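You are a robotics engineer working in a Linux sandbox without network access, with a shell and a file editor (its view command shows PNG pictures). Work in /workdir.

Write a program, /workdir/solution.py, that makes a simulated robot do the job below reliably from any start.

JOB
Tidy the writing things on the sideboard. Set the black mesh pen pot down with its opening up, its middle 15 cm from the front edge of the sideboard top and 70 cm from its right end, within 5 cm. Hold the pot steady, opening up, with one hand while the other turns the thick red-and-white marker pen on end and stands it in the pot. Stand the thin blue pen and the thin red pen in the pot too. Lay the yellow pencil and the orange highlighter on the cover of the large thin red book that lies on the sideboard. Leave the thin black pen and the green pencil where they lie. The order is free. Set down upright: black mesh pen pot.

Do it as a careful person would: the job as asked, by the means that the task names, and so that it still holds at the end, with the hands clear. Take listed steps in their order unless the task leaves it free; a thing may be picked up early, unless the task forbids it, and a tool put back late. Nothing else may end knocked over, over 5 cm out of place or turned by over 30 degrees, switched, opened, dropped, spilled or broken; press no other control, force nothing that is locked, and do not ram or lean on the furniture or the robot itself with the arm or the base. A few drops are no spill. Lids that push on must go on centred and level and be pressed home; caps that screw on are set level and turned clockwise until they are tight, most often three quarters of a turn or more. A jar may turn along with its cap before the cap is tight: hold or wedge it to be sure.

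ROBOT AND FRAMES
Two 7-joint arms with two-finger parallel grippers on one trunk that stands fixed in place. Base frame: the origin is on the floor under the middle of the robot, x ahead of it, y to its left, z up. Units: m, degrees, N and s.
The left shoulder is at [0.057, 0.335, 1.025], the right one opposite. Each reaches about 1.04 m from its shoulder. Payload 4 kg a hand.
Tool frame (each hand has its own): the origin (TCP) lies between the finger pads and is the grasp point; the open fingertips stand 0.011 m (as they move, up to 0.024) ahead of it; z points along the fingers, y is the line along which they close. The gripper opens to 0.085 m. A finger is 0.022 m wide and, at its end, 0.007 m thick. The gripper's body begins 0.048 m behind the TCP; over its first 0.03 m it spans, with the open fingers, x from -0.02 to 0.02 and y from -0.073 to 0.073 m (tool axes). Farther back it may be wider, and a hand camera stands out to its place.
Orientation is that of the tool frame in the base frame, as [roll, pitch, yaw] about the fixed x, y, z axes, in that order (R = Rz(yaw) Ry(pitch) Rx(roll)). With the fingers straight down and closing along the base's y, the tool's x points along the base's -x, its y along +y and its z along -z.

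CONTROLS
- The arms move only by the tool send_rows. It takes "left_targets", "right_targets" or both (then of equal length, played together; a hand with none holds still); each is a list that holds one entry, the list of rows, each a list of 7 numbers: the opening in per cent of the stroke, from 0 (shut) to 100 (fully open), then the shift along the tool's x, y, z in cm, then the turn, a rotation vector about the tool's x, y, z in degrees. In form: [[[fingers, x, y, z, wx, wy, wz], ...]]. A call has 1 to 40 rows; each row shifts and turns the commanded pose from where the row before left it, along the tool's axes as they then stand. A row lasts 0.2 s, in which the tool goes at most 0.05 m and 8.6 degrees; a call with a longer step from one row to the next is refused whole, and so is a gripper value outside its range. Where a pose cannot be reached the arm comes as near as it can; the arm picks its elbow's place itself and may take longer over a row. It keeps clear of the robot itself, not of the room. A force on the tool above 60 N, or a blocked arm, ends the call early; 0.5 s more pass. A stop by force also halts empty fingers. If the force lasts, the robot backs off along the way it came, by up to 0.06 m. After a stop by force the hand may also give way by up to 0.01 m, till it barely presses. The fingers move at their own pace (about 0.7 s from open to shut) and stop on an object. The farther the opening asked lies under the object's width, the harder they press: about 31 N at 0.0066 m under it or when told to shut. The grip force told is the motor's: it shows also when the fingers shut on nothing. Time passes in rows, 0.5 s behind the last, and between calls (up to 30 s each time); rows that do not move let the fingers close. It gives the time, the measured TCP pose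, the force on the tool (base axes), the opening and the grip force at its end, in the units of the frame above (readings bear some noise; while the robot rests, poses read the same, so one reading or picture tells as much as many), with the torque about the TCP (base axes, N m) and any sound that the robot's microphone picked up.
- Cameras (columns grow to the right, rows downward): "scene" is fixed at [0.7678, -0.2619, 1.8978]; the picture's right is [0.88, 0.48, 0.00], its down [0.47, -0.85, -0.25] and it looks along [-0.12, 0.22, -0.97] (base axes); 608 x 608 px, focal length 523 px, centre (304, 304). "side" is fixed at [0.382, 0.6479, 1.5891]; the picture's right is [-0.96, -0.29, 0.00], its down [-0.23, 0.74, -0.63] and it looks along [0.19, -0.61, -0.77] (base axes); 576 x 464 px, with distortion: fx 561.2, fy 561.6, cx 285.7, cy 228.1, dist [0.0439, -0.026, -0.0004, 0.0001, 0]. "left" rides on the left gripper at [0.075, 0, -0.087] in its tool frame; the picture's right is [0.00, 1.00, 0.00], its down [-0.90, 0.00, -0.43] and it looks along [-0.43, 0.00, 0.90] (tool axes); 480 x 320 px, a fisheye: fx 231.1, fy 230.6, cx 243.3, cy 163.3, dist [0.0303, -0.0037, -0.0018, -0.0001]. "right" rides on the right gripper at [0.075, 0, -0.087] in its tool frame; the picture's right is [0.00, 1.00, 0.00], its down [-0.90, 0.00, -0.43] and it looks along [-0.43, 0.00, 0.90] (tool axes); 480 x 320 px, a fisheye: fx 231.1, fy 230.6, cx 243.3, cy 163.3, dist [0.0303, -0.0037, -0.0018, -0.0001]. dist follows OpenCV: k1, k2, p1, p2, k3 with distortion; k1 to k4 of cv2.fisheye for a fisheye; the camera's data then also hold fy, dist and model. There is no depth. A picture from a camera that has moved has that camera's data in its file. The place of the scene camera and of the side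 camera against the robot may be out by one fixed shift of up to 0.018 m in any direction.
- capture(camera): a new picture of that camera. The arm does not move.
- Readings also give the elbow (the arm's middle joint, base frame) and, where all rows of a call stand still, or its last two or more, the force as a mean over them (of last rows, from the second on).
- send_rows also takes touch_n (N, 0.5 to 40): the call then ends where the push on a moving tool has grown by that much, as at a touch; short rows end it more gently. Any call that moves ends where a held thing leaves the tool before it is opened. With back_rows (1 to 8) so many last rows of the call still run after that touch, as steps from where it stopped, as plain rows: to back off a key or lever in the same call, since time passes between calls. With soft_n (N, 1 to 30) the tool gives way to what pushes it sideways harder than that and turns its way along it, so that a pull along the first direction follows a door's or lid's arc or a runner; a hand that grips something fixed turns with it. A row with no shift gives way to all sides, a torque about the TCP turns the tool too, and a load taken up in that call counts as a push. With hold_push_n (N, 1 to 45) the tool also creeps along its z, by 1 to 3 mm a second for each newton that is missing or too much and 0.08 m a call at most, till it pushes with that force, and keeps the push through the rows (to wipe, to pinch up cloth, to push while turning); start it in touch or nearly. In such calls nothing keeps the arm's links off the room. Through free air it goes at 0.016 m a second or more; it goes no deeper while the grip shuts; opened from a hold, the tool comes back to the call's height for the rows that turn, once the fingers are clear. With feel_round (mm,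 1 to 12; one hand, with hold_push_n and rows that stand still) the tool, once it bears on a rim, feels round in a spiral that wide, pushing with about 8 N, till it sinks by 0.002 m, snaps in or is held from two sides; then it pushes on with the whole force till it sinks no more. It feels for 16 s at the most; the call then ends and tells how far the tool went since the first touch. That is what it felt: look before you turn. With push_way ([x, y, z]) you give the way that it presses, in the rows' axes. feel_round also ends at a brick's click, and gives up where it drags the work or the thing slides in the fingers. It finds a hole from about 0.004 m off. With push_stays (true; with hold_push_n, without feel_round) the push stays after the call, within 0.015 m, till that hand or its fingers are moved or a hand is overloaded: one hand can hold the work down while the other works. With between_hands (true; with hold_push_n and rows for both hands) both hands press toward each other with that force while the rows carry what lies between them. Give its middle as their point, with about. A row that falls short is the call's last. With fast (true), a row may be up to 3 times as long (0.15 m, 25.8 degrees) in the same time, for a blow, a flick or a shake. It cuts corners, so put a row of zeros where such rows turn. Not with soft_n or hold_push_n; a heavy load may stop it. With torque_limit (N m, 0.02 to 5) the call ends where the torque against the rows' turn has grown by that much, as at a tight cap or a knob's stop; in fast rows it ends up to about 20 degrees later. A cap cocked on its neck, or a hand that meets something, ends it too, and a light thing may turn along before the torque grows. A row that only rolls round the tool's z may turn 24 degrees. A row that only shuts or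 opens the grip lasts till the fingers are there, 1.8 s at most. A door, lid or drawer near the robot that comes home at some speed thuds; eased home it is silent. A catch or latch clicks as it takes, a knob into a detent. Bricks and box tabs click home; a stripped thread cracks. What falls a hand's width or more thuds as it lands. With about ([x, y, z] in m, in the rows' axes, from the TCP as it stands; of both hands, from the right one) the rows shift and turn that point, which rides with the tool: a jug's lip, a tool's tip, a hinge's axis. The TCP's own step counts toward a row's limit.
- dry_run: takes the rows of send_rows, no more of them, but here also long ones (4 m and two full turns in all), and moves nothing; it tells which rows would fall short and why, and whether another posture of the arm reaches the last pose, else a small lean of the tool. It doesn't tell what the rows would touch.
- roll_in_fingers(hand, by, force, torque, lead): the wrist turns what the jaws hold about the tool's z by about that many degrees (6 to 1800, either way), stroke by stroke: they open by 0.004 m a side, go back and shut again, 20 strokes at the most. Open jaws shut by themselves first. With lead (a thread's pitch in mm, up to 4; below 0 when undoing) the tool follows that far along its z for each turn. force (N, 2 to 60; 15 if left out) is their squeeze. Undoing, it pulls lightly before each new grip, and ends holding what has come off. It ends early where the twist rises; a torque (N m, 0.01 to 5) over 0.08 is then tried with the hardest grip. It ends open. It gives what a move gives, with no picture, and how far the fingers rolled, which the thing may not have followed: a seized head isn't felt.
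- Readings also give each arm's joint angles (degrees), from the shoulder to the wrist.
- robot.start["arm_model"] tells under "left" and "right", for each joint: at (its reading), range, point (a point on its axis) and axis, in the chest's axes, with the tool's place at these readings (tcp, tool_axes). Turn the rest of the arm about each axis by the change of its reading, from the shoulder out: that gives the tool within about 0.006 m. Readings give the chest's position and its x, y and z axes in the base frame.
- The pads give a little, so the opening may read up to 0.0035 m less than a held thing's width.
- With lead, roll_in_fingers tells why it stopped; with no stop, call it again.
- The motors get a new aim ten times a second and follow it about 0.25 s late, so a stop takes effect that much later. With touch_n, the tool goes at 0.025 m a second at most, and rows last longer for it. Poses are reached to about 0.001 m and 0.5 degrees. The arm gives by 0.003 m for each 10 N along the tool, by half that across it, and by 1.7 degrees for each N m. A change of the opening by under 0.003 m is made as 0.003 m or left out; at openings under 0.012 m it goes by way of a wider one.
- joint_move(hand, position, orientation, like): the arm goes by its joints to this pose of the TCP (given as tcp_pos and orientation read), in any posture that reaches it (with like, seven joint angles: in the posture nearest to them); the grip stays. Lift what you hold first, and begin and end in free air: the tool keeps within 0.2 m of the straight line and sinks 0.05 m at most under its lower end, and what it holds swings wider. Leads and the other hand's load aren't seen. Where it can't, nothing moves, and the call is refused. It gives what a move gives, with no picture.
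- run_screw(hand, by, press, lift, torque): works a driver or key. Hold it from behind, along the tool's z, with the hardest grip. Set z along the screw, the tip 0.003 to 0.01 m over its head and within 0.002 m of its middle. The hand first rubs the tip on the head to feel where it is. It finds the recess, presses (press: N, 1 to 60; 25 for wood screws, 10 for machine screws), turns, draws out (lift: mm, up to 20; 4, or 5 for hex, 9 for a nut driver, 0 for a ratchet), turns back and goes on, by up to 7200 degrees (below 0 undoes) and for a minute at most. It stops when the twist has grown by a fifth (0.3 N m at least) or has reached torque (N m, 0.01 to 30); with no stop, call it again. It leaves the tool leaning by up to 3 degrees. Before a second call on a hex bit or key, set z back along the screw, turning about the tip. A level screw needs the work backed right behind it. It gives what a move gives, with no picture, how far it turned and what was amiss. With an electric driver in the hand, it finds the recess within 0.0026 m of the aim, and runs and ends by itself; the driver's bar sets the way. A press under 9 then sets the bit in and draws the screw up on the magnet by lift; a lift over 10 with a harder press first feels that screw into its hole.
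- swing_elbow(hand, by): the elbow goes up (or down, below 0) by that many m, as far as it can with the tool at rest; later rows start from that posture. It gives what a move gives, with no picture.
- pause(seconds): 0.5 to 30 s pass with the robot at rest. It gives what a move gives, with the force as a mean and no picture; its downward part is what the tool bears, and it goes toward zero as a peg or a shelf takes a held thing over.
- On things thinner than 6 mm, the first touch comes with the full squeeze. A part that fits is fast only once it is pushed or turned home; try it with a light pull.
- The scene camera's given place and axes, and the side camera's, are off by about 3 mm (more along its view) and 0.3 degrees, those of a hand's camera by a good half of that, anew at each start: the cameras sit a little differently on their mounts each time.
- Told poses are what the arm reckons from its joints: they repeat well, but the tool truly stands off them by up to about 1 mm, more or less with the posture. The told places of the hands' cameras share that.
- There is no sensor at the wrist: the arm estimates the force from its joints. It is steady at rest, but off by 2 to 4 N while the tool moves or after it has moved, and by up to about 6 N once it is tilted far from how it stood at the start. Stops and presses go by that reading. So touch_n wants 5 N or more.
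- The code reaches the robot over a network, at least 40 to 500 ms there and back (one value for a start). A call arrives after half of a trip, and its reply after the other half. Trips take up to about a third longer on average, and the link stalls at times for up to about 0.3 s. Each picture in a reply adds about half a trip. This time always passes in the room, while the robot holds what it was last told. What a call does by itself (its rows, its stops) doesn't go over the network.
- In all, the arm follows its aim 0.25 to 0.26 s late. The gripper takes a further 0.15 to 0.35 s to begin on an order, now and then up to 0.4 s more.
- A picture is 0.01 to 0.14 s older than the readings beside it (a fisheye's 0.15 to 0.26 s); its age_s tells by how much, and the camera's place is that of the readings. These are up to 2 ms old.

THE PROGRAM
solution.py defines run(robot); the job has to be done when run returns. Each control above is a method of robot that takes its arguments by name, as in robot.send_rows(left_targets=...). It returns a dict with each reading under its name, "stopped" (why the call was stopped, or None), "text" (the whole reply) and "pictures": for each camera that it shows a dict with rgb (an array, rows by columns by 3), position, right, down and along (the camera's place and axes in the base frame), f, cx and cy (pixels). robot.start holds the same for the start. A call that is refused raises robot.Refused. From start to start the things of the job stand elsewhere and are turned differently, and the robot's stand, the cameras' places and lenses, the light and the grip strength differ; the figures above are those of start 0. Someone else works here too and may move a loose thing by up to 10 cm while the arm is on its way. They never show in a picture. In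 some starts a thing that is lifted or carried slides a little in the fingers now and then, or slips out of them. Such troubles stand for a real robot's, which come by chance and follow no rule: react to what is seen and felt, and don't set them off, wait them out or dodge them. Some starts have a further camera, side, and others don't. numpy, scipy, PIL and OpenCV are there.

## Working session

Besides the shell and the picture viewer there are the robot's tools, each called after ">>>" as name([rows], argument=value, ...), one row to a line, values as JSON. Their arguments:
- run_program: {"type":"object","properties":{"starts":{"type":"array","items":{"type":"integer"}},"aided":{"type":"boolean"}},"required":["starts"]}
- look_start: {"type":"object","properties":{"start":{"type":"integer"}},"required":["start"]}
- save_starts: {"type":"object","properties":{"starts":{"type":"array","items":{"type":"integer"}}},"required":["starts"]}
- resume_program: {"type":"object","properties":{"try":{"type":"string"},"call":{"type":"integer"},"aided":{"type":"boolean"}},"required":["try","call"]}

Start 0 reads:
time: 0.0
left_tcp_pos: [0.404, 0.219, 1.1779]
left_orientation: [-180.0, 0.0, 180.0]
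left_wrist_force: [0.0, 0.0, 0.0]
left_moment: [0.0, 0.0, 0.0]
left_width: 0.0853
left_grasp_force: 0.0
left_joint angles: [-33.1, 18.0, -73.4, 73.5, 17.6, 100.7, 143.9]
left_elbow: [0.1592, 0.4058, 1.4269]
right_tcp_pos: [0.4403, -0.1324, 1.1193]
right_orientation: [-180.0, 0.0, 180.0]
right_wrist_force: [0.0, 0.0, 0.0]
right_moment: [0.0, 0.0, 0.0]
right_width: 0.0853
right_grasp_force: 0.1
right_joint angles: [5.5, 18.6, -32.2, 73.5, 9.8, 90.6, 143.7]
right_elbow: [0.1912, -0.3242, 1.4251]
chest position: [-0.0001, 0.0001, 1.0247]
chest axes: [[1.0, -0.0002, 0.0], [0.0002, 1.0, 0.0], [0.0, 0.0, 1.0]]
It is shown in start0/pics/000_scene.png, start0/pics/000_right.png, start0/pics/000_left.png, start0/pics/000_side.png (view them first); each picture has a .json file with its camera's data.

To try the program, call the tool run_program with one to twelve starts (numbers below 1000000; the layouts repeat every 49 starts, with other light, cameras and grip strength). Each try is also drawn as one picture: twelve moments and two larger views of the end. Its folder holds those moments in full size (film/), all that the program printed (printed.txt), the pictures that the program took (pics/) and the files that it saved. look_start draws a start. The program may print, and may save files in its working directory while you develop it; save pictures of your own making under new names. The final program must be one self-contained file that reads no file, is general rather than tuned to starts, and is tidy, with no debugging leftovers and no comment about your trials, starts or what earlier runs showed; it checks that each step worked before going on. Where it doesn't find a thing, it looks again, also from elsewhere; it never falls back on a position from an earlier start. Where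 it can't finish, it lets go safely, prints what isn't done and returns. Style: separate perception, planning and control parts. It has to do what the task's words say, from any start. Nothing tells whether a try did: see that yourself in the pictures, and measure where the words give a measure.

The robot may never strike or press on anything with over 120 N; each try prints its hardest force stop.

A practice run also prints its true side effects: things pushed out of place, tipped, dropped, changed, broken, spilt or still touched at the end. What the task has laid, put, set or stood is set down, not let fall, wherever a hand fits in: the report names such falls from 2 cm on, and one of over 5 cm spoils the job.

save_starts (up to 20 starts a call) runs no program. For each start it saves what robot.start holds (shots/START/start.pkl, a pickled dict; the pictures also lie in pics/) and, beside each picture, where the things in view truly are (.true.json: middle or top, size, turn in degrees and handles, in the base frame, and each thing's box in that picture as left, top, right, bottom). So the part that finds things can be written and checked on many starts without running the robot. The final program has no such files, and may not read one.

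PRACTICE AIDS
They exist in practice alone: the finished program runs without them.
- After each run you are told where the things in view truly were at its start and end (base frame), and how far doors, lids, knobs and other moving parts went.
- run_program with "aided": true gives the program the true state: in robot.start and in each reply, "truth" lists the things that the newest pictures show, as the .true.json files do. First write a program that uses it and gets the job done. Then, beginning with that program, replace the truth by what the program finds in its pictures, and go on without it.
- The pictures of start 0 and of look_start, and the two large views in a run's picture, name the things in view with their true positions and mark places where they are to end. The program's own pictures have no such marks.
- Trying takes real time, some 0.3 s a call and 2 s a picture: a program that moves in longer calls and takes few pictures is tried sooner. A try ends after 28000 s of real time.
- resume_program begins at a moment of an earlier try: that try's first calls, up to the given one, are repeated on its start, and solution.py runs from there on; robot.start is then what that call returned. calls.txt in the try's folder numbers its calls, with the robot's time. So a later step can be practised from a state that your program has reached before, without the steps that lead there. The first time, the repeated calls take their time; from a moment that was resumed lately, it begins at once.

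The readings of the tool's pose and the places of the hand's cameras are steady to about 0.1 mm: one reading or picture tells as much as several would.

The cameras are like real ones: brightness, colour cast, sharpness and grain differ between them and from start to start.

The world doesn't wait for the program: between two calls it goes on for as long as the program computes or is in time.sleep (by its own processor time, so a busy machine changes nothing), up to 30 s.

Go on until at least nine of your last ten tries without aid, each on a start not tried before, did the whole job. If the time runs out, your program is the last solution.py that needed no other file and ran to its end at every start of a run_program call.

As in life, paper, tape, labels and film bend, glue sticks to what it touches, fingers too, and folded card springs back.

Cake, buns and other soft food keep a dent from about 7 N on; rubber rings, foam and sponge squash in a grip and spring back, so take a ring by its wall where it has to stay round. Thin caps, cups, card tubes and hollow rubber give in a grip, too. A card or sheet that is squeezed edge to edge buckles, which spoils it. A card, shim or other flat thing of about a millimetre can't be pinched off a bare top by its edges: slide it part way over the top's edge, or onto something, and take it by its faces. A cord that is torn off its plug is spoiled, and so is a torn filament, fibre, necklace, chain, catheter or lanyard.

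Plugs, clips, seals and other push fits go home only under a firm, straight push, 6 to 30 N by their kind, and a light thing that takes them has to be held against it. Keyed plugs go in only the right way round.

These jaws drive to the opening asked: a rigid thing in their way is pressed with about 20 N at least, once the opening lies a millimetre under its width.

```bash
cd /workdir; ls -laR . | head -60; nproc; free -g; python3 -c "import cv2, scipy, numpy; print(cv2.__version__, scipy.__version__, numpy.__version__)"; for f in start0/pics/*.json; do echo $f; cat $f; echo; done
```

```text
.:
total 16
drwxr-xr-x  4 agent agent 4096 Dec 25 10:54 .
drwxr-xr-x 22 root  root  4096 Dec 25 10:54 ..
drwxr-xr-x  2 agent agent 4096 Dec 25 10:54 pics
drwxr-xr-x  3 agent agent 4096 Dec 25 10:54 start0

./pics:
total 8
drwxr-xr-x 2 agent agent 4096 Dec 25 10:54 .
drwxr-xr-x 4 agent agent 4096 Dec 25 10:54 ..

./start0:
total 12
drwxr-xr-x 3 agent agent 4096 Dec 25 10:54 .
drwxr-xr-x 4 agent agent 4096 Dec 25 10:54 ..
drwxr-xr-x 2 agent agent 4096 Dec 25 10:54 pics

./start0/pics:
total 1396
drwxr-xr-x 2 agent agent   4096 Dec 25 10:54 .
drwxr-xr-x 3 agent agent   4096 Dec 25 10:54 ..
-rw-r--r-- 1 agent agent    274 Jan  1  1970 000_left.json
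-rw-r--r-- 1 agent agent 203020 Jan  1  1970 000_left.png
-rw-r--r-- 1 agent agent    276 Jan  1  1970 000_right.json
-rw-r--r-- 1 agent agent 227706 Jan  1  1970 000_right.png
-rw-r--r-- 1 agent agent    198 Jan  1  1970 000_scene.json
-rw-r--r-- 1 agent agent 584410 Jan  1  1970 000_scene.png
-rw-r--r-- 1 agent agent    275 Jan  1  1970 000_side.json
-rw-r--r-- 1 agent agent 382455 Jan  1  1970 000_side.png
2
               total        used        free      shared  buff/cache   available
Mem:               3           0           3           0           0           3
Swap:              0           0           0
4.12.0 1.16.1 2.3.5
start0/pics/000_left.json
{"position": [0.3291, 0.2199, 1.2639], "right": [-0.0002, 1.0, -0.0012], "down": [0.9025, 0.0008, 0.4307], "along": [0.4307, -0.001, -0.9025], "f": 231.1, "cx": 243.3, "cy": 163.3, "fy": 230.6, "dist": [0.0303, -0.0037, -0.0018, -0.0001], "model": "fisheye", "age_s": 0.218}
start0/pics/000_right.json
{"position": [0.3659, -0.1324, 1.2065], "right": [-0.0003, 1.0, -0.0014], "down": [0.9026, 0.0009, 0.4305], "along": [0.4305, -0.0012, -0.9026], "f": 231.1, "cx": 243.3, "cy": 163.3, "fy": 230.6, "dist": [0.0303, -0.0037, -0.0018, -0.0001], "model": "fisheye", "age_s": 0.176}
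start0/pics/000_scene.json
{"position": [0.7678, -0.2619, 1.8978], "right": [0.8768, 0.4808, 0.0], "down": [0.4656, -0.8491, -0.2493], "along": [-0.1199, 0.2186, -0.9684], "f": 522.9, "cx": 304.0, "cy": 304.0, "age_s": 0.039}
start0/pics/000_side.json
{"position": [0.382, 0.6479, 1.5891], "right": [-0.956, -0.2935, 0.0], "down": [-0.2268, 0.7388, -0.6347], "along": [0.1863, -0.6067, -0.7728], "f": 561.2, "cx": 285.7, "cy": 228.1, "fy": 561.6, "dist": [0.0439, -0.026, -0.0004, 0.0001, 0], "model": "radial", "age_s": 0.039}
```

View /workdir/start0/pics/000_scene.png

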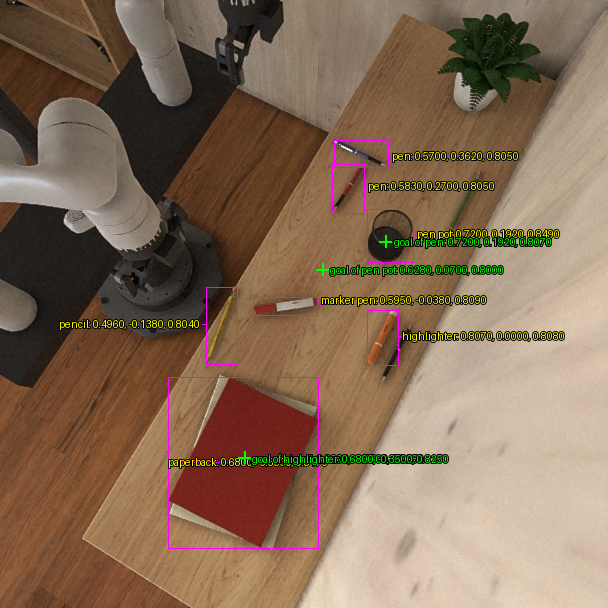

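View /workdir/start0/pics/000_side.png

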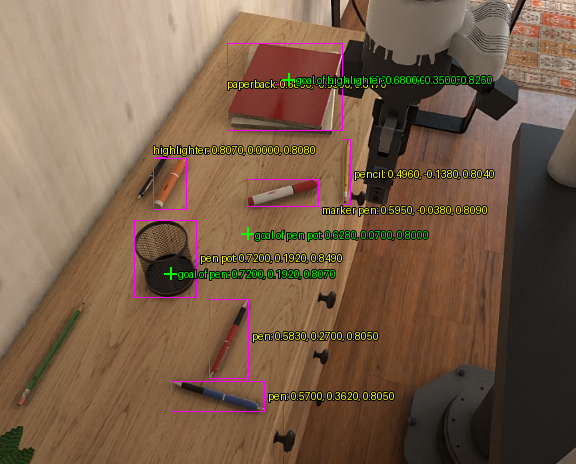

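View /workdir/start0/pics/000_left.png

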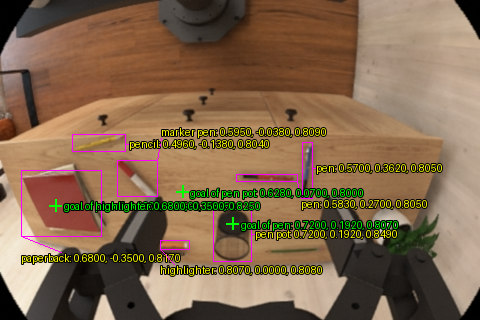

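View /workdir/start0/pics/000_right.png

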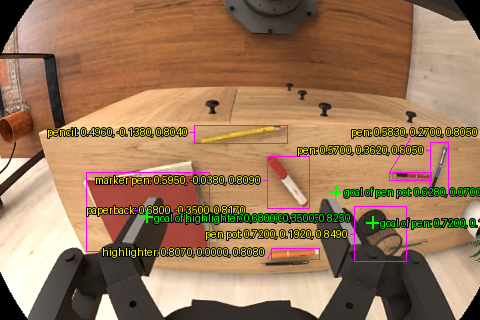

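>>> save_starts(starts=[0,1,2,3,4,5,6,7,8,9,10,11,12,13,14,15,16,17,18,19])

```text
shots/0: start.pkl, pics/000_scene.true.json, pics/000_right.true.json, pics/000_left.true.json, pics/000_side.true.json
shots/1: start.pkl, pics/000_scene.true.json, pics/000_right.true.json, pics/000_left.true.json, pics/000_side.true.json
shots/2: start.pkl, pics/000_scene.true.json, pics/000_right.true.json, pics/000_left.true.json, pics/000_side.true.json
shots/3: start.pkl, pics/000_scene.true.json, pics/000_right.true.json, pics/000_left.true.json, pics/000_side.true.json
shots/4: start.pkl, pics/000_scene.true.json, pics/000_right.true.json, pics/000_left.true.json, pics/000_side.true.json
shots/5: start.pkl, pics/000_scene.true.json, pics/000_right.true.json, pics/000_left.true.json, pics/000_side.true.json
shots/6: start.pkl, pics/000_scene.true.json, pics/000_right.true.json, pics/000_left.true.json, pics/000_side.true.json
shots/7: start.pkl, pics/000_scene.true.json, pics/000_right.true.json, pics/000_left.true.json, pics/000_side.true.json
shots/8: start.pkl, pics/000_scene.true.json, pics/000_right.true.json, pics/000_left.true.json, pics/000_side.true.json
shots/9: start.pkl, pics/000_scene.true.json, pics/000_right.true.json, pics/000_left.true.json, pics/000_side.true.json
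shots/10: start.pkl, pics/000_scene.true.json, pics/000_right.true.json, pics/000_left.true.json, pics/000_side.true.json
shots/11: start.pkl, pics/000_scene.true.json, pics/000_right.true.json, pics/000_left.true.json, pics/000_side.true.json
shots/12: start.pkl, pics/000_scene.true.json, pics/000_right.true.json, pics/000_left.true.json, pics/000_side.true.json
shots/13: start.pkl, pics/000_scene.true.json, pics/000_right.true.json, pics/000_left.true.json, pics/000_side.true.json
shots/14: start.pkl, pics/000_scene.true.json, pics/000_right.true.json, pics/000_left.true.json, pics/000_side.true.json
shots/15: start.pkl, pics/000_scene.true.json, pics/000_right.true.json, pics/000_left.true.json, pics/000_side.true.json
shots/16: start.pkl, pics/000_scene.true.json, pics/000_right.true.json, pics/000_left.true.json, pics/000_side.true.json
shots/17: start.pkl, pics/000_scene.true.json, pics/000_right.true.json, pics/000_left.true.json, pics/000_side.true.json
shots/18: start.pkl, pics/000_scene.true.json, pics/000_right.true.json, pics/000_left.true.json, pics/000_side.true.json
shots/19: start.pkl, pics/000_scene.true.json, pics/000_right.true.json, pics/000_left.true.json, pics/000_side.true.json
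```

>>> save_starts(starts=[20,21,22,23,24,25,26,27,28,29,30,31,32,33,34,35,36,37,38,39])

```text
shots/20: start.pkl, pics/000_scene.true.json, pics/000_right.true.json, pics/000_left.true.json, pics/000_side.true.json
shots/21: start.pkl, pics/000_scene.true.json, pics/000_right.true.json, pics/000_left.true.json, pics/000_side.true.json
shots/22: start.pkl, pics/000_scene.true.json, pics/000_right.true.json, pics/000_left.true.json, pics/000_side.true.json
shots/23: start.pkl, pics/000_scene.true.json, pics/000_right.true.json, pics/000_left.true.json, pics/000_side.true.json
shots/24: start.pkl, pics/000_scene.true.json, pics/000_right.true.json, pics/000_left.true.json, pics/000_side.true.json
shots/25: start.pkl, pics/000_scene.true.json, pics/000_right.true.json, pics/000_left.true.json, pics/000_side.true.json
shots/26: start.pkl, pics/000_scene.true.json, pics/000_right.true.json, pics/000_left.true.json, pics/000_side.true.json
shots/27: start.pkl, pics/000_scene.true.json, pics/000_right.true.json, pics/000_left.true.json, pics/000_side.true.json
shots/28: start.pkl, pics/000_scene.true.json, pics/000_right.true.json, pics/000_left.true.json, pics/000_side.true.json
shots/29: start.pkl, pics/000_scene.true.json, pics/000_right.true.json, pics/000_left.true.json, pics/000_side.true.json
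shots/30: start.pkl, pics/000_scene.true.json, pics/000_right.true.json, pics/000_left.true.json, pics/000_side.true.json
shots/31: start.pkl, pics/000_scene.true.json, pics/000_right.true.json, pics/000_left.true.json, pics/000_side.true.json
shots/32: start.pkl, pics/000_scene.true.json, pics/000_right.true.json, pics/000_left.true.json, pics/000_side.true.json
shots/33: start.pkl, pics/000_scene.true.json, pics/000_right.true.json, pics/000_left.true.json, pics/000_side.true.json
shots/34: start.pkl, pics/000_scene.true.json, pics/000_right.true.json, pics/000_left.true.json, pics/000_side.true.json
shots/35: start.pkl, pics/000_scene.true.json, pics/000_right.true.json, pics/000_left.true.json, pics/000_side.true.json
shots/36: start.pkl, pics/000_scene.true.json, pics/000_right.true.json, pics/000_left.true.json, pics/000_side.true.json
shots/37: start.pkl, pics/000_scene.true.json, pics/000_right.true.json, pics/000_left.true.json, pics/000_side.true.json
shots/38: start.pkl, pics/000_scene.true.json, pics/000_right.true.json, pics/000_left.true.json, pics/000_side.true.json
shots/39: start.pkl, pics/000_scene.true.json, pics/000_right.true.json, pics/000_left.true.json, pics/000_side.true.json
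```

>>> save_starts(starts=[40,41,42,43,44,45,46,47,48,49,50,51,52,53,54,55,56,57,58,59])

```text
shots/40: start.pkl, pics/000_scene.true.json, pics/000_right.true.json, pics/000_left.true.json, pics/000_side.true.json
shots/41: start.pkl, pics/000_scene.true.json, pics/000_right.true.json, pics/000_left.true.json, pics/000_side.true.json
shots/42: start.pkl, pics/000_scene.true.json, pics/000_right.true.json, pics/000_left.true.json, pics/000_side.true.json
shots/43: start.pkl, pics/000_scene.true.json, pics/000_right.true.json, pics/000_left.true.json, pics/000_side.true.json
shots/44: start.pkl, pics/000_scene.true.json, pics/000_right.true.json, pics/000_left.true.json, pics/000_side.true.json
shots/45: start.pkl, pics/000_scene.true.json, pics/000_right.true.json, pics/000_left.true.json, pics/000_side.true.json
shots/46: start.pkl, pics/000_scene.true.json, pics/000_right.true.json, pics/000_left.true.json, pics/000_side.true.json
shots/47: start.pkl, pics/000_scene.true.json, pics/000_right.true.json, pics/000_left.true.json, pics/000_side.true.json
shots/48: start.pkl, pics/000_scene.true.json, pics/000_right.true.json, pics/000_left.true.json, pics/000_side.true.json
shots/49: start.pkl, pics/000_scene.true.json, pics/000_right.true.json, pics/000_left.true.json, pics/000_side.true.json
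shots/50: start.pkl, pics/000_scene.true.json, pics/000_right.true.json, pics/000_left.true.json, pics/000_side.true.json
shots/51: start.pkl, pics/000_scene.true.json, pics/000_right.true.json, pics/000_left.true.json, pics/000_side.true.json
shots/52: start.pkl, pics/000_scene.true.json, pics/000_right.true.json, pics/000_left.true.json, pics/000_side.true.json
shots/53: start.pkl, pics/000_scene.true.json, pics/000_right.true.json, pics/000_left.true.json, pics/000_side.true.json
shots/54: start.pkl, pics/000_scene.true.json, pics/000_right.true.json, pics/000_left.true.json, pics/000_side.true.json
shots/55: start.pkl, pics/000_scene.true.json, pics/000_right.true.json, pics/000_left.true.json, pics/000_side.true.json
shots/56: start.pkl, pics/000_scene.true.json, pics/000_right.true.json, pics/000_left.true.json, pics/000_side.true.json
shots/57: start.pkl, pics/000_scene.true.json, pics/000_right.true.json, pics/000_left.true.json, pics/000_side.true.json
shots/58: start.pkl, pics/000_scene.true.json, pics/000_right.true.json, pics/000_left.true.json, pics/000_side.true.json
shots/59: start.pkl, pics/000_scene.true.json, pics/000_right.true.json, pics/000_left.true.json, pics/000_side.true.json
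```

```bash
cd /workdir; ls shots/0 shots/0/pics; cat shots/0/pics/000_scene.true.json; python3 - <<'E'
import pickle, numpy as np
s=pickle.load(open('shots/0/start.pkl','rb'))
for k,v in s.items():
    if k=='pictures':
        for c,p in v.items(): print(c,{kk:(vv if kk!='rgb' else vv.shape) for kk,vv in p.items()})
    else: print(k,repr(v))
E
pip list 2>/dev/null
```

```text
shots/0:
pics
start.pkl

shots/0/pics:
000_left.json
000_left.png
000_left.true.json
000_right.json
000_right.png
000_right.true.json
000_scene.json
000_scene.png
000_scene.true.json
000_side.json
000_side.png
000_side.true.json
{"time_s": 0.0, "things": [{"name": "pen pot", "centre": [0.72, 0.192, 0.849], "size": [0.08, 0.08, 0.098], "yaw": -90.0, "tilt": 0, "foot_top_z": [0.8, 0.898], "box": [367, 209, 413, 262]}, {"name": "sideboard top", "top": [0.688, 0.07, 0.8], "size": [1.34, 0.408], "yaw": -90.0}, {"name": "marker pen", "centre": [0.595, -0.038, 0.809], "size": [0.135, 0.02, 0.018], "yaw": -142.0, "tilt": 0, "foot_top_z": [0.8, 0.818], "box": [253, 297, 317, 315]}, {"name": "pen", "centre": [0.57, 0.362, 0.805], "size": [0.142, 0.012, 0.01], "yaw": 0.0, "tilt": 0, "foot_top_z": [0.8, 0.81], "box": [334, 140, 388, 167]}, {"name": "pen", "centre": [0.583, 0.27, 0.805], "size": [0.142, 0.012, 0.01], "yaw": -93.0, "tilt": 0, "foot_top_z": [0.8, 0.81], "box": [332, 164, 364, 213]}, {"name": "pencil", "centre": [0.496, -0.138, 0.804], "size": [0.172, 0.008, 0.008], "yaw": -79.0, "tilt": 0, "foot_top_z": [0.8, 0.808], "box": [206, 287, 237, 364]}, {"name": "paperback", "centre": [0.68, -0.35, 0.817], "size": [0.01, 0.2, 0.26], "yaw": -63.0, "tilt": 90, "foot_top_z": [0.812, 0.822], "box": [168, 377, 318, 548]}, {"name": "highlighter", "centre": [0.807, 0.0, 0.808], "size": [0.122, 0.017, 0.017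], "yaw": -88.0, "tilt": 0, "foot_top_z": [0.8, 0.817], "box": [367, 310, 398, 365]}]}stopped None
text 'time: 0.0\nleft_tcp_pos: [0.404, 0.219, 1.1779]\nleft_orientation: [-180.0, 0.0, 180.0]\nleft_wrist_force: [0.0, 0.0, 0.0]\nleft_moment: [0.0, 0.0, 0.0]\nleft_width: 0.0853\nleft_grasp_force: 0.0\nleft_joint angles: [-33.1, 18.0, -73.4, 73.5, 17.6, 100.7, 143.9]\nleft_elbow: [0.1592, 0.4058, 1.4269]\nright_tcp_pos: [0.4403, -0.1324, 1.1193]\nright_orientation: [-180.0, 0.0, 180.0]\nright_wrist_force: [0.0, 0.0, 0.0]\nright_moment: [0.0, 0.0, 0.0]\nright_width: 0.0853\nright_grasp_force: 0.1\nright_joint angles: [5.5, 18.6, -32.2, 73.5, 9.8, 90.6, 143.7]\nright_elbow: [0.1912, -0.3242, 1.4251]\nchest position: [-0.0001, 0.0001, 1.0247]\nchest axes: [[1.0, -0.0002, 0.0], [0.0002, 1.0, 0.0], [0.0, 0.0, 1.0]]'
time 0.0
left_tcp_pos [0.404, 0.219, 1.1779]
left_orientation [-180.0, 0.0, 180.0]
left_wrist_force [0.0, 0.0, 0.0]
left_moment [0.0, 0.0, 0.0]
left_width 0.0853
left_grasp_force 0.0
left_joint angles [-33.1, 18.0, -73.4, 73.5, 17.6, 100.7, 143.9]
left_elbow [0.1592, 0.4058, 1.4269]
right_tcp_pos [0.4403, -0.1324, 1.1193]
right_orientation [-180.0, 0.0, 180.0]
right_wrist_force [0.0, 0.0, 0.0]
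right_moment [0.0, 0.0, 0.0]
right_width 0.0853
right_grasp_force 0.1
right_joint angles [5.5, 18.6, -32.2, 73.5, 9.8, 90.6, 143.7]
right_elbow [0.1912, -0.3242, 1.4251]
chest position [-0.0001, 0.0001, 1.0247]
chest axes [[1.0, -0.0002, 0.0], [0.0002, 1.0, 0.0], [0.0, 0.0, 1.0]]
scene {'position': array([ 0.7678, -0.2619,  1.8978]), 'right': array([0.8768, 0.4808, 0.    ]), 'down': array([ 0.4656, -0.8491, -0.2493]), 'along': array([-0.1199,  0.2186, -0.9684]), 'f': 522.9, 'cx': 304.0, 'cy': 304.0, 'age_s': 0.039, 'rgb': (608, 608, 3)}
right {'position': array([ 0.3659, -0.1324,  1.2065]), 'right': array([-3.0e-04,  1.0e+00, -1.4e-03]), 'down': array([9.026e-01, 9.000e-04, 4.305e-01]), 'along': array([ 0.4305, -0.0012, -0.9026]), 'f': 231.1, 'cx': 243.3, 'cy': 163.3, 'fy': 230.6, 'dist': array([ 0.0303, -0.0037, -0.0018, -0.0001]), 'model': 'fisheye', 'age_s': 0.176, 'rgb': (320, 480, 3)}
left {'position': array([0.3291, 0.2199, 1.2639]), 'right': array([-2.0e-04,  1.0e+00, -1.2e-03]), 'down': array([9.025e-01, 8.000e-04, 4.307e-01]), 'along': array([ 0.4307, -0.001 , -0.9025]), 'f': 231.1, 'cx': 243.3, 'cy': 163.3, 'fy': 230.6, 'dist': array([ 0.0303, -0.0037, -0.0018, -0.0001]), 'model': 'fisheye', 'age_s': 0.218, 'rgb': (320, 480, 3)}
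side {'position': array([0.382 , 0.6479, 1.5891]), 'right': array([-0.956 , -0.2935,  0.    ]), 'down': array([-0.2268,  0.7388, -0.6347]), 'along': array([ 0.1863, -0.6067, -0.7728]), 'f': 561.2, 'cx': 285.7, 'cy': 228.1, 'fy': 561.6, 'dist': array([ 0.0439, -0.026 , -0.0004,  0.0001,  0.    ]), 'model': 'radial', 'age_s': 0.039, 'rgb': (464, 576, 3)}
arm_model {'left': {'at': [-33.12, 18.04, -73.45, 73.46, 17.59, 100.74, 143.87], 'range': [[-175.0, 175.0], [-126.0, 126.0], [-175.0, 175.0], [2.0, 145.0], [-175.0, 175.0], [-117.0, 117.0], [-175.0, 175.0]], 'point': [[0.06, 0.33, -0.1284], [0.0571, 0.3345, 0.0], [0.1081, 0.3754, 0.2], [0.1588, 0.4063, 0.402], [0.3203, 0.2808, 0.4426], [0.4043, 0.2193, 0.4624], [0.4041, 0.2192, 0.2949]], 'axis': [[0.0, 0.0, -1.0], [-0.5464, 0.8375, 0.0], [0.2594, 0.1692, 0.9508], [0.6077, 0.7366, -0.2969], [0.7934, -0.5796, 0.1861], [0.5899, 0.8075, 0.0], [-0.0002, 0.0002, -1.0]], 'slides': [False, False, False, False, False, False, False], 'tcp': [0.4041, 0.2192, 0.1529], 'tool_axes': [[-1.0, 0.0003, 0.0002], [0.0003, 1.0, 0.0002], [-0.0002, 0.0002, -1.0]]}, 'right': {'at': [5.52, 18.59, -32.24, 73.54, 9.8, 90.57, 143.69], 'range': [[-175.0, 175.0], [-126.0, 126.0], [-175.0, 175.0], [2.0, 145.0], [-175.0, 175.0], [-117.0, 117.0], [-175.0, 175.0]], 'point': [[0.06, -0.33, -0.1284], [0.0605, -0.3354, 0.0], [0.1279, -0.3352, 0.1994], [0.1909, -0.3237, 0.3999], [0.3552, -0.1953, 0.403], [0.4405, -0.1325, 0.4041], [0.4404, -0.1324, 0.2366]], 'axis': [[0.0, 0.0, 1.0], [-0.0961, 0.9954, 0.0], [-0.3173, -0.0306, -0.9478], [-0.5846, 0.7933, 0.1701], [-0.806, -0.5918, -0.01], [-0.5918, 0.8061, -0.0001], [0.0, 0.0001, 1.0]], 'slides': [False, False, False, False, False, False, False], 'tcp': [0.4404, -0.1324, 0.0946], 'tool_axes': [[-1.0, 0.0004, 0.0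], [0.0004, 1.0, -0.0001], [0.0, -0.0001, -1.0]]}}
```

```bash
cd /workdir; mkdir -p dev; python3 - <<'E'
import pickle, json, numpy as np, cv2
for g in range(5):
    ims=[]
    for s in range(g*12,g*12+12):
        st=pickle.load(open(f'shots/{s}/start.pkl','rb'))
        im=st['pictures']['scene']['rgb'][:,:,::-1].copy()
        im=cv2.resize(im,(480,480),interpolation=cv2.INTER_AREA)
        cv2.putText(im,str(s),(5,25),0,0.9,(0,255,0),2)
        ims.append(im)
    cv2.imwrite(f'dev/m{g}.png',np.vstack([np.hstack(ims[i*4:i*4+4]) for i in range(3)]))
for s in range(60):
    st=pickle.load(open(f'shots/{s}/start.pkl','rb'))
    th={}
    L=[]
    for c in st['pictures']:
        for t in json.load(open(f'shots/{s}/pics/000_{c}.true.json'))['things']:
            k=(t['name'],tuple(t.get('centre',t.get('top'))))
            if k not in th: th[k]=t
    print(s,list(st['pictures']),st['pictures']['scene']['rgb'].shape, np.round(st['pictures']['scene']['position'],2),st['pictures']['scene']['f'], st['chest position'])
    if s<14:
      for k,t in th.items(): print('   ',k,t['size'],t['yaw'],t.get('tilt'))
E
```

```text
0 ['scene', 'right', 'left', 'side'] (608, 608, 3) [ 0.77 -0.26  1.9 ] 522.9 [-0.0001, 0.0001, 1.0247]
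    ('pen pot', (0.72, 0.192, 0.849)) [0.08, 0.08, 0.098] -90.0 0
    ('sideboard top', (0.688, 0.07, 0.8)) [1.34, 0.408] -90.0 None
    ('marker pen', (0.595, -0.038, 0.809)) [0.135, 0.02, 0.018] -142.0 0
    ('pen', (0.57, 0.362, 0.805)) [0.142, 0.012, 0.01] 0.0 0
    ('pen', (0.583, 0.27, 0.805)) [0.142, 0.012, 0.01] -93.0 0
    ('pencil', (0.496, -0.138, 0.804)) [0.172, 0.008, 0.008] -79.0 0
    ('paperback', (0.68, -0.35, 0.817)) [0.01, 0.2, 0.26] -63.0 90
    ('highlighter', (0.807, 0.0, 0.808)) [0.122, 0.017, 0.017] -88.0 0
1 ['scene', 'right', 'left', 'side'] (608, 608, 3) [ 0.71 -0.29  1.98] 426.7 [0.0002, 0.0, 1.0249]
    ('pen pot', (0.684, 0.19, 0.849)) [0.08, 0.08, 0.098] 152.0 0
    ('sideboard top', (0.638, 0.07, 0.8)) [1.34, 0.408] -90.0 None
    ('marker pen', (0.53, -0.04, 0.809)) [0.135, 0.02, 0.018] 0.0 0
    ('pen', (0.511, 0.313, 0.805)) [0.142, 0.012, 0.01] -178.0 0
    ('pen', (0.55, 0.28, 0.805)) [0.142, 0.012, 0.01] 0.0 0
    ('pencil', (0.65, -0.092, 0.804)) [0.172, 0.008, 0.008] 92.0 0
    ('paperback', (0.63, -0.35, 0.817)) [0.01, 0.2, 0.26] -63.0 90
    ('highlighter', (0.741, -0.099, 0.808)) [0.122, 0.017, 0.017] 66.0 0
2 ['scene', 'right', 'left', 'side'] (608, 608, 3) [0.74 0.23 2.02] 436.0 [-0.0001, 0.0001, 1.0248]
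    ('pen pot', (0.707, 0.174, 0.849)) [0.08, 0.08, 0.098] -19.0 0
    ('sideboard top', (0.688, 0.07, 0.8)) [1.34, 0.408] -90.0 None
    ('marker pen', (0.58, -0.04, 0.809)) [0.135, 0.02, 0.018] 0.0 0
    ('pen', (0.575, 0.336, 0.805)) [0.142, 0.012, 0.01] -168.0 0
    ('pen', (0.6, 0.28, 0.805)) [0.142, 0.012, 0.01] 0.0 0
    ('pencil', (0.67, -0.159, 0.804)) [0.172, 0.008, 0.008] 173.0 0
    ('paperback', (0.68, -0.35, 0.817)) [0.01, 0.2, 0.26] -63.0 90
    ('highlighter', (0.756, -0.046, 0.808)) [0.122, 0.017, 0.017] -50.0 0
3 ['scene', 'right', 'left', 'side'] (608, 608, 3) [ 0.75 -0.18  1.93] 520.4 [-0.0, 0.0, 1.0249]
    ('pen pot', (0.708, 0.176, 0.849)) [0.08, 0.08, 0.098] -3.0 0
    ('sideboard top', (0.688, 0.02, 0.8)) [1.34, 0.408] -90.0 None
    ('marker pen', (0.568, -0.094, 0.809)) [0.135, 0.02, 0.018] -37.0 0
    ('pen', (0.57, 0.3, 0.805)) [0.142, 0.012, 0.01] 0.0 0
    ('pen', (0.604, 0.209, 0.805)) [0.142, 0.012, 0.01] 124.0 0
    ('pencil', (0.687, -0.132, 0.804)) [0.172, 0.008, 0.008] -94.0 0
    ('paperback', (0.68, -0.4, 0.817)) [0.01, 0.2, 0.26] -63.0 90
    ('highlighter', (0.774, -0.074, 0.808)) [0.122, 0.017, 0.017] 107.0 0
4 ['scene', 'right', 'left', 'side'] (608, 608, 3) [ 0.69 -0.43  1.87] 539.2 [-0.0, -0.0001, 1.0246]
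    ('pen pot', (0.766, 0.164, 0.849)) [0.08, 0.08, 0.098] 21.0 0
    ('sideboard top', (0.738, 0.02, 0.8)) [1.34, 0.408] -90.0 None
    ('marker pen', (0.672, -0.103, 0.809)) [0.135, 0.02, 0.018] 10.0 0
    ('pen', (0.62, 0.288, 0.805)) [0.142, 0.012, 0.01] 0.0 0
    ('pen', (0.643, 0.194, 0.805)) [0.142, 0.012, 0.01] -138.0 0
    ('pencil', (0.601, -0.212, 0.804)) [0.172, 0.008, 0.008] -6.0 0
    ('paperback', (0.73, -0.4, 0.817)) [0.01, 0.2, 0.26] -63.0 90
    ('highlighter', (0.883, 0.091, 0.808)) [0.122, 0.017, 0.017] -38.0 0
5 ['scene', 'right', 'left', 'side'] (608, 608, 3) [ 0.6  -0.17  1.93] 589.9 [0.0, 0.0002, 1.0249]
    ('pen pot', (0.72, 0.18, 0.849)) [0.08, 0.08, 0.098] -90.0 0
    ('sideboard top', (0.688, 0.07, 0.8)) [1.34, 0.408] -90.0 None
    ('marker pen', (0.568, -0.028, 0.809)) [0.135, 0.02, 0.018] -29.0 0
    ('pen', (0.57, 0.35, 0.805)) [0.142, 0.012, 0.01] 0.0 0
    ('pen', (0.589, 0.276, 0.805)) [0.142, 0.012, 0.01] -9.0 0
    ('pencil', (0.497, -0.218, 0.804)) [0.172, 0.008, 0.008] 87.0 0
    ('paperback', (0.68, -0.35, 0.817)) [0.01, 0.2, 0.26] -63.0 90
    ('highlighter', (0.761, -0.042, 0.808)) [0.122, 0.017, 0.017] -177.0 0
6 ['scene', 'right', 'left', 'side'] (608, 608, 3) [ 0.73 -0.11  1.93] 542.5 [-0.0, -0.0, 1.0248]
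    ('pen pot', (0.72, 0.18, 0.849)) [0.08, 0.08, 0.098] -90.0 0
    ('sideboard top', (0.688, 0.07, 0.8)) [1.34, 0.408] -90.0 None
    ('marker pen', (0.564, -0.021, 0.809)) [0.135, 0.02, 0.018] -163.0 0
    ('pen', (0.57, 0.35, 0.805)) [0.142, 0.012, 0.01] 0.0 0
    ('pen', (0.6, 0.28, 0.805)) [0.142, 0.012, 0.01] 0.0 0
    ('pencil', (0.565, -0.164, 0.804)) [0.172, 0.008, 0.008] -2.0 0
    ('paperback', (0.68, -0.35, 0.817)) [0.01, 0.2, 0.26] -63.0 90
    ('highlighter', (0.706, -0.116, 0.808)) [0.122, 0.017, 0.017] -74.0 0
    ('paperback', (0.68, -0.35, 0.806)) [0.012, 0.21, 0.28] 76.0 90
7 ['scene', 'right', 'left', 'side'] (608, 608, 3) [ 0.78 -0.07  1.95] 594.5 [-0.0001, -0.0, 1.025]
    ('pen pot', (0.777, 0.161, 0.849)) [0.08, 0.08, 0.098] 3.0 0
    ('sideboard top', (0.738, 0.02, 0.8)) [1.34, 0.408] -90.0 None
    ('marker pen', (0.639, -0.09, 0.809)) [0.135, 0.02, 0.018] 0.0 0
    ('pen', (0.629, 0.318, 0.805)) [0.142, 0.012, 0.01] -39.0 0
    ('pen', (0.646, 0.196, 0.805)) [0.142, 0.012, 0.01] -31.0 0
    ('pencil', (0.563, -0.288, 0.804)) [0.172, 0.008, 0.008] -102.0 0
    ('paperback', (0.73, -0.4, 0.817)) [0.01, 0.2, 0.26] -63.0 90
    ('highlighter', (0.858, 0.079, 0.808)) [0.122, 0.017, 0.017] 95.0 0
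8 ['scene', 'right', 'left', 'side'] (608, 608, 3) [0.42 0.12 2.05] 435.3 [-0.0001, -0.0001, 1.0248]
    ('pen pot', (0.702, 0.18, 0.849)) [0.08, 0.08, 0.098] -90.0 0
    ('sideboard top', (0.688, 0.07, 0.8)) [1.34, 0.408] -90.0 None
    ('marker pen', (0.562, -0.04, 0.809)) [0.135, 0.02, 0.018] 0.0 0
    ('pen', (0.552, 0.35, 0.805)) [0.142, 0.012, 0.01] 0.0 0
    ('pen', (0.582, 0.247, 0.805)) [0.142, 0.012, 0.01] -7.0 0
    ('pencil', (0.556, -0.098, 0.804)) [0.172, 0.008, 0.008] 176.0 0
    ('paperback', (0.68, -0.35, 0.817)) [0.01, 0.2, 0.26] -63.0 90
    ('highlighter', (0.532, 0.048, 0.808)) [0.122, 0.017, 0.017] -104.0 0
9 ['scene', 'right', 'left', 'side'] (608, 608, 3) [0.52 0.46 2.22] 835.2 [-0.0002, -0.0, 1.0247]
    ('pen pot', (0.772, 0.202, 0.849)) [0.08, 0.08, 0.098] -141.0 0
    ('sideboard top', (0.738, 0.07, 0.8)) [1.34, 0.408] -90.0 None
    ('marker pen', (0.63, -0.04, 0.809)) [0.135, 0.02, 0.018] 0.0 0
    ('pen', (0.615, 0.367, 0.805)) [0.142, 0.012, 0.01] -153.0 0
    ('pen', (0.65, 0.28, 0.805)) [0.142, 0.012, 0.01] 0.0 0
    ('pencil', (0.65, -0.12, 0.804)) [0.172, 0.008, 0.008] 0.0 0
    ('paperback', (0.73, -0.35, 0.817)) [0.01, 0.2, 0.26] -63.0 90
    ('highlighter', (0.598, -0.154, 0.808)) [0.122, 0.017, 0.017] -9.0 0
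10 ['scene', 'right', 'left', 'side'] (608, 608, 3) [ 0.74 -0.04  1.99] 659.9 [0.0, 0.0001, 1.0247]
    ('pen pot', (0.76, 0.19, 0.849)) [0.08, 0.08, 0.098] -22.0 0
    ('sideboard top', (0.738, 0.07, 0.8)) [1.34, 0.408] -90.0 None
    ('marker pen', (0.607, -0.04, 0.809)) [0.135, 0.02, 0.018] -5.0 0
    ('pen', (0.626, 0.401, 0.805)) [0.142, 0.012, 0.01] 110.0 0
    ('pen', (0.65, 0.28, 0.805)) [0.142, 0.012, 0.01] 0.0 0
    ('pencil', (0.767, -0.15, 0.804)) [0.172, 0.008, 0.008] -165.0 0
    ('paperback', (0.73, -0.35, 0.817)) [0.01, 0.2, 0.26] -63.0 90
    ('highlighter', (0.815, 0.056, 0.808)) [0.122, 0.017, 0.017] -90.0 0
11 ['scene', 'right', 'left', 'side'] (608, 608, 3) [0.65 0.22 1.87] 670.7 [0.0, 0.0, 1.0248]
    ('pen pot', (0.73, 0.169, 0.849)) [0.08, 0.08, 0.098] -176.0 0
    ('sideboard top', (0.688, 0.02, 0.8)) [1.34, 0.408] -90.0 None
    ('marker pen', (0.58, -0.09, 0.809)) [0.135, 0.02, 0.018] 0.0 0
    ('pen', (0.57, 0.3, 0.805)) [0.142, 0.012, 0.01] 0.0 0
    ('pen', (0.59, 0.232, 0.805)) [0.142, 0.012, 0.01] -140.0 0
    ('pencil', (0.6, -0.17, 0.804)) [0.172, 0.008, 0.008] 0.0 0
    ('paperback', (0.68, -0.4, 0.817)) [0.01, 0.2, 0.26] -63.0 90
    ('highlighter', (0.853, -0.247, 0.808)) [0.122, 0.017, 0.017] 88.0 0
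    ('paperback', (0.68, -0.4, 0.806)) [0.012, 0.21, 0.28] 76.0 90
12 ['scene', 'right', 'left', 'side'] (608, 608, 3) [0.7 0.1 1.9] 715.6 [0.0, 0.0001, 1.0248]
    ('pen pot', (0.705, 0.234, 0.849)) [0.08, 0.08, 0.098] 83.0 0
    ('sideboard top', (0.638, 0.07, 0.8)) [1.34, 0.408] -90.0 None
    ('marker pen', (0.547, -0.04, 0.809)) [0.135, 0.02, 0.018] 0.0 0
    ('pen', (0.537, 0.35, 0.805)) [0.142, 0.012, 0.01] 0.0 0
    ('pen', (0.551, 0.251, 0.805)) [0.142, 0.012, 0.01] -90.0 0
    ('pencil', (0.69, -0.154, 0.804)) [0.172, 0.008, 0.008] -177.0 0
    ('paperback', (0.63, -0.35, 0.817)) [0.01, 0.2, 0.26] -63.0 90
    ('highlighter', (0.592, -0.102, 0.808)) [0.122, 0.017, 0.017] -18.0 0
13 ['scene', 'right', 'left', 'side'] (608, 608, 3) [ 0.47 -0.01  1.94] 523.5 [0.0001, -0.0001, 1.0249]
    ('pen pot', (0.703, 0.18, 0.849)) [0.08, 0.08, 0.098] -90.0 0
    ('sideboard top', (0.688, 0.07, 0.8)) [1.34, 0.408] -90.0 None
    ('marker pen', (0.564, -0.032, 0.809)) [0.135, 0.02, 0.018] 148.0 0
    ('pen', (0.553, 0.35, 0.805)) [0.142, 0.012, 0.01] 0.0 0
    ('pen', (0.583, 0.28, 0.805)) [0.142, 0.012, 0.01] 0.0 0
    ('pencil', (0.698, -0.094, 0.804)) [0.172, 0.008, 0.008] 108.0 0
    ('paperback', (0.68, -0.35, 0.817)) [0.01, 0.2, 0.26] -63.0 90
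    ('highlighter', (0.802, 0.135, 0.808)) [0.122, 0.017, 0.017] 61.0 0
    ('paperback', (0.68, -0.35, 0.806)) [0.012, 0.21, 0.28] 76.0 90
14 ['scene', 'right', 'left', 'side'] (608, 608, 3) [0.72 0.02 2.28] 795.5 [-0.0, -0.0, 1.0247]
15 ['scene', 'right', 'left', 'side'] (608, 608, 3) [0.74 0.38 1.99] 462.8 [-0.0001, 0.0001, 1.0248]
16 ['scene', 'right', 'left', 'side'] (608, 608, 3) [ 0.77 -0.2   1.9 ] 516.0 [-0.0001, 0.0001, 1.0247]
17 ['scene', 'right', 'left', 'side'] (608, 608, 3) [0.67 0.1  1.93] 540.0 [0.0, 0.0001, 1.0249]
18 ['scene', 'right', 'left', 'side'] (608, 608, 3) [ 0.68 -0.09  1.94] 553.0 [0.0, -0.0001, 1.0247]
19 ['scene', 'right', 'left', 'side'] (608, 608, 3) [0.67 0.21 1.89] 786.3 [-0.0, -0.0, 1.0248]
20 ['scene', 'right', 'left', 'side'] (608, 608, 3) [ 0.61 -0.4   1.91] 541.6 [0.0, 0.0, 1.0247]
21 ['scene', 'right', 'left', 'side'] (608, 608, 3) [ 0.54 -0.03  1.93] 742.2 [0.0, 0.0, 1.0247]
22 ['scene', 'right', 'left', 'side'] (608, 608, 3) [0.74 0.1  1.91] 552.8 [0.0001, -0.0001, 1.0249]
23 ['scene', 'right', 'left', 'side'] (608, 608, 3) [ 0.72 -0.16  1.93] 553.6 [-0.0001, -0.0001, 1.0247]
24 ['scene', 'right', 'left', 'side'] (608, 608, 3) [ 0.7  -0.33  1.88] 527.7 [0.0001, 0.0, 1.0249]
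25 ['scene', 'right', 'left', 'side'] (608, 608, 3) [ 0.59 -0.38  1.87] 551.4 [-0.0001, -0.0001, 1.0247]
26 ['scene', 'right', 'left', 'side'] (608, 608, 3) [ 0.7  -0.17  1.92] 521.4 [0.0001, -0.0001, 1.0247]
27 ['scene', 'right', 'left', 'side'] (608, 608, 3) [0.44 0.21 1.9 ] 703.1 [-0.0, 0.0, 1.025]
28 ['scene', 'right', 'left', 'side'] (608, 608, 3) [0.69 0.3  1.94] 672.3 [-0.0001, 0.0002, 1.0246]
29 ['scene', 'right', 'left', 'side'] (608, 608, 3) [0.81 0.01 1.92] 588.3 [0.0001, -0.0001, 1.0248]
30 ['scene', 'right', 'left', 'side'] (608, 608, 3) [ 0.82 -0.3   1.89] 478.0 [0.0, -0.0, 1.0248]
31 ['scene', 'right', 'left', 'side'] (608, 608, 3) [ 0.63 -0.05  1.91] 537.1 [-0.0001, 0.0001, 1.0248]
32 ['scene', 'right', 'left', 'side'] (608, 608, 3) [ 0.68 -0.13  1.92] 663.3 [0.0002, 0.0002, 1.0248]
33 ['scene', 'right', 'left', 'side'] (608, 608, 3) [ 0.41 -0.28  1.89] 663.9 [-0.0001, 0.0001, 1.0249]
34 ['scene', 'right', 'left', 'side'] (608, 608, 3) [ 0.7  -0.33  1.89] 526.7 [0.0001, -0.0003, 1.0247]
35 ['scene', 'right', 'left', 'side'] (608, 608, 3) [0.67 0.21 1.89] 667.5 [-0.0001, 0.0001, 1.0247]
36 ['scene', 'right', 'left', 'side'] (608, 608, 3) [0.72 0.01 1.92] 491.7 [0.0, 0.0, 1.0247]
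37 ['scene', 'right', 'left', 'side'] (608, 608, 3) [0.62 0.1  1.91] 655.6 [0.0001, 0.0, 1.0248]
38 ['scene', 'right', 'left', 'side'] (608, 608, 3) [ 0.39 -0.22  1.92] 617.0 [0.0001, -0.0003, 1.0248]
39 ['scene', 'right', 'left', 'side'] (608, 608, 3) [0.55 0.16 1.9 ] 675.4 [0.0002, -0.0, 1.025]
40 ['scene', 'right', 'left', 'side'] (608, 608, 3) [ 0.61 -0.37  1.92] 579.1 [0.0, 0.0001, 1.0247]
41 ['scene', 'right', 'left', 'side'] (608, 608, 3) [ 0.75 -0.44  2.23] 779.2 [-0.0, -0.0, 1.0246]
42 ['scene', 'right', 'left', 'side'] (608, 608, 3) [ 0.62 -0.22  2.06] 628.2 [0.0001, -0.0001, 1.0247]
43 ['scene', 'right', 'left', 'side'] (608, 608, 3) [ 0.43 -0.01  1.92] 550.9 [0.0, -0.0001, 1.0247]
44 ['scene', 'right', 'left', 'side'] (608, 608, 3) [0.72 0.19 1.89] 589.0 [-0.0001, 0.0, 1.0249]
45 ['scene', 'right', 'left', 'side'] (608, 608, 3) [ 0.76 -0.14  1.92] 585.7 [-0.0, 0.0002, 1.0247]
46 ['scene', 'right', 'left', 'side'] (608, 608, 3) [0.71 0.09 1.92] 529.9 [-0.0001, -0.0003, 1.0248]
47 ['scene', 'right', 'left', 'side'] (608, 608, 3) [0.45 0.23 1.89] 657.9 [0.0001, 0.0, 1.0247]
48 ['scene', 'right', 'left', 'side'] (608, 608, 3) [ 0.5  -0.04  1.93] 543.9 [-0.0001, 0.0002, 1.0248]
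49 ['scene', 'right', 'left', 'side'] (608, 608, 3) [0.69 0.19 1.9 ] 692.1 [0.0, 0.0, 1.0249]
50 ['scene', 'right', 'left', 'side'] (608, 608, 3) [ 0.68 -0.    1.9 ] 591.4 [-0.0, 0.0, 1.0248]
51 ['scene', 'right', 'left', 'side'] (608, 608, 3) [ 0.76 -0.08  1.92] 659.6 [0.0001, -0.0001, 1.0247]
52 ['scene', 'right', 'left', 'side'] (608, 608, 3) [ 0.72 -0.32  1.91] 476.6 [0.0, 0.0, 1.0247]
53 ['scene', 'right', 'left', 'side'] (608, 608, 3) [ 0.75 -0.29  1.89] 514.2 [0.0, -0.0, 1.0248]
54 ['scene', 'right', 'left', 'side'] (608, 608, 3) [0.67 0.23 1.88] 624.5 [-0.0001, -0.0, 1.0248]
55 ['scene', 'right', 'left', 'side'] (608, 608, 3) [0.77 0.14 1.91] 588.1 [-0.0003, -0.0, 1.0249]
56 ['scene', 'right', 'left', 'side'] (608, 608, 3) [ 0.73 -0.02  1.95] 574.6 [0.0, -0.0001, 1.0247]
57 ['scene', 'right', 'left', 'side'] (608, 608, 3) [0.52 0.18 1.92] 675.5 [-0.0, 0.0001, 1.0248]
58 ['scene', 'right', 'left', 'side'] (608, 608, 3) [0.52 0.28 1.91] 628.5 [0.0, -0.0001, 1.0248]
59 ['scene', 'right', 'left', 'side'] (608, 608, 3) [0.65 0.1  1.98] 597.9 [-0.0002, 0.0001, 1.0248]
```

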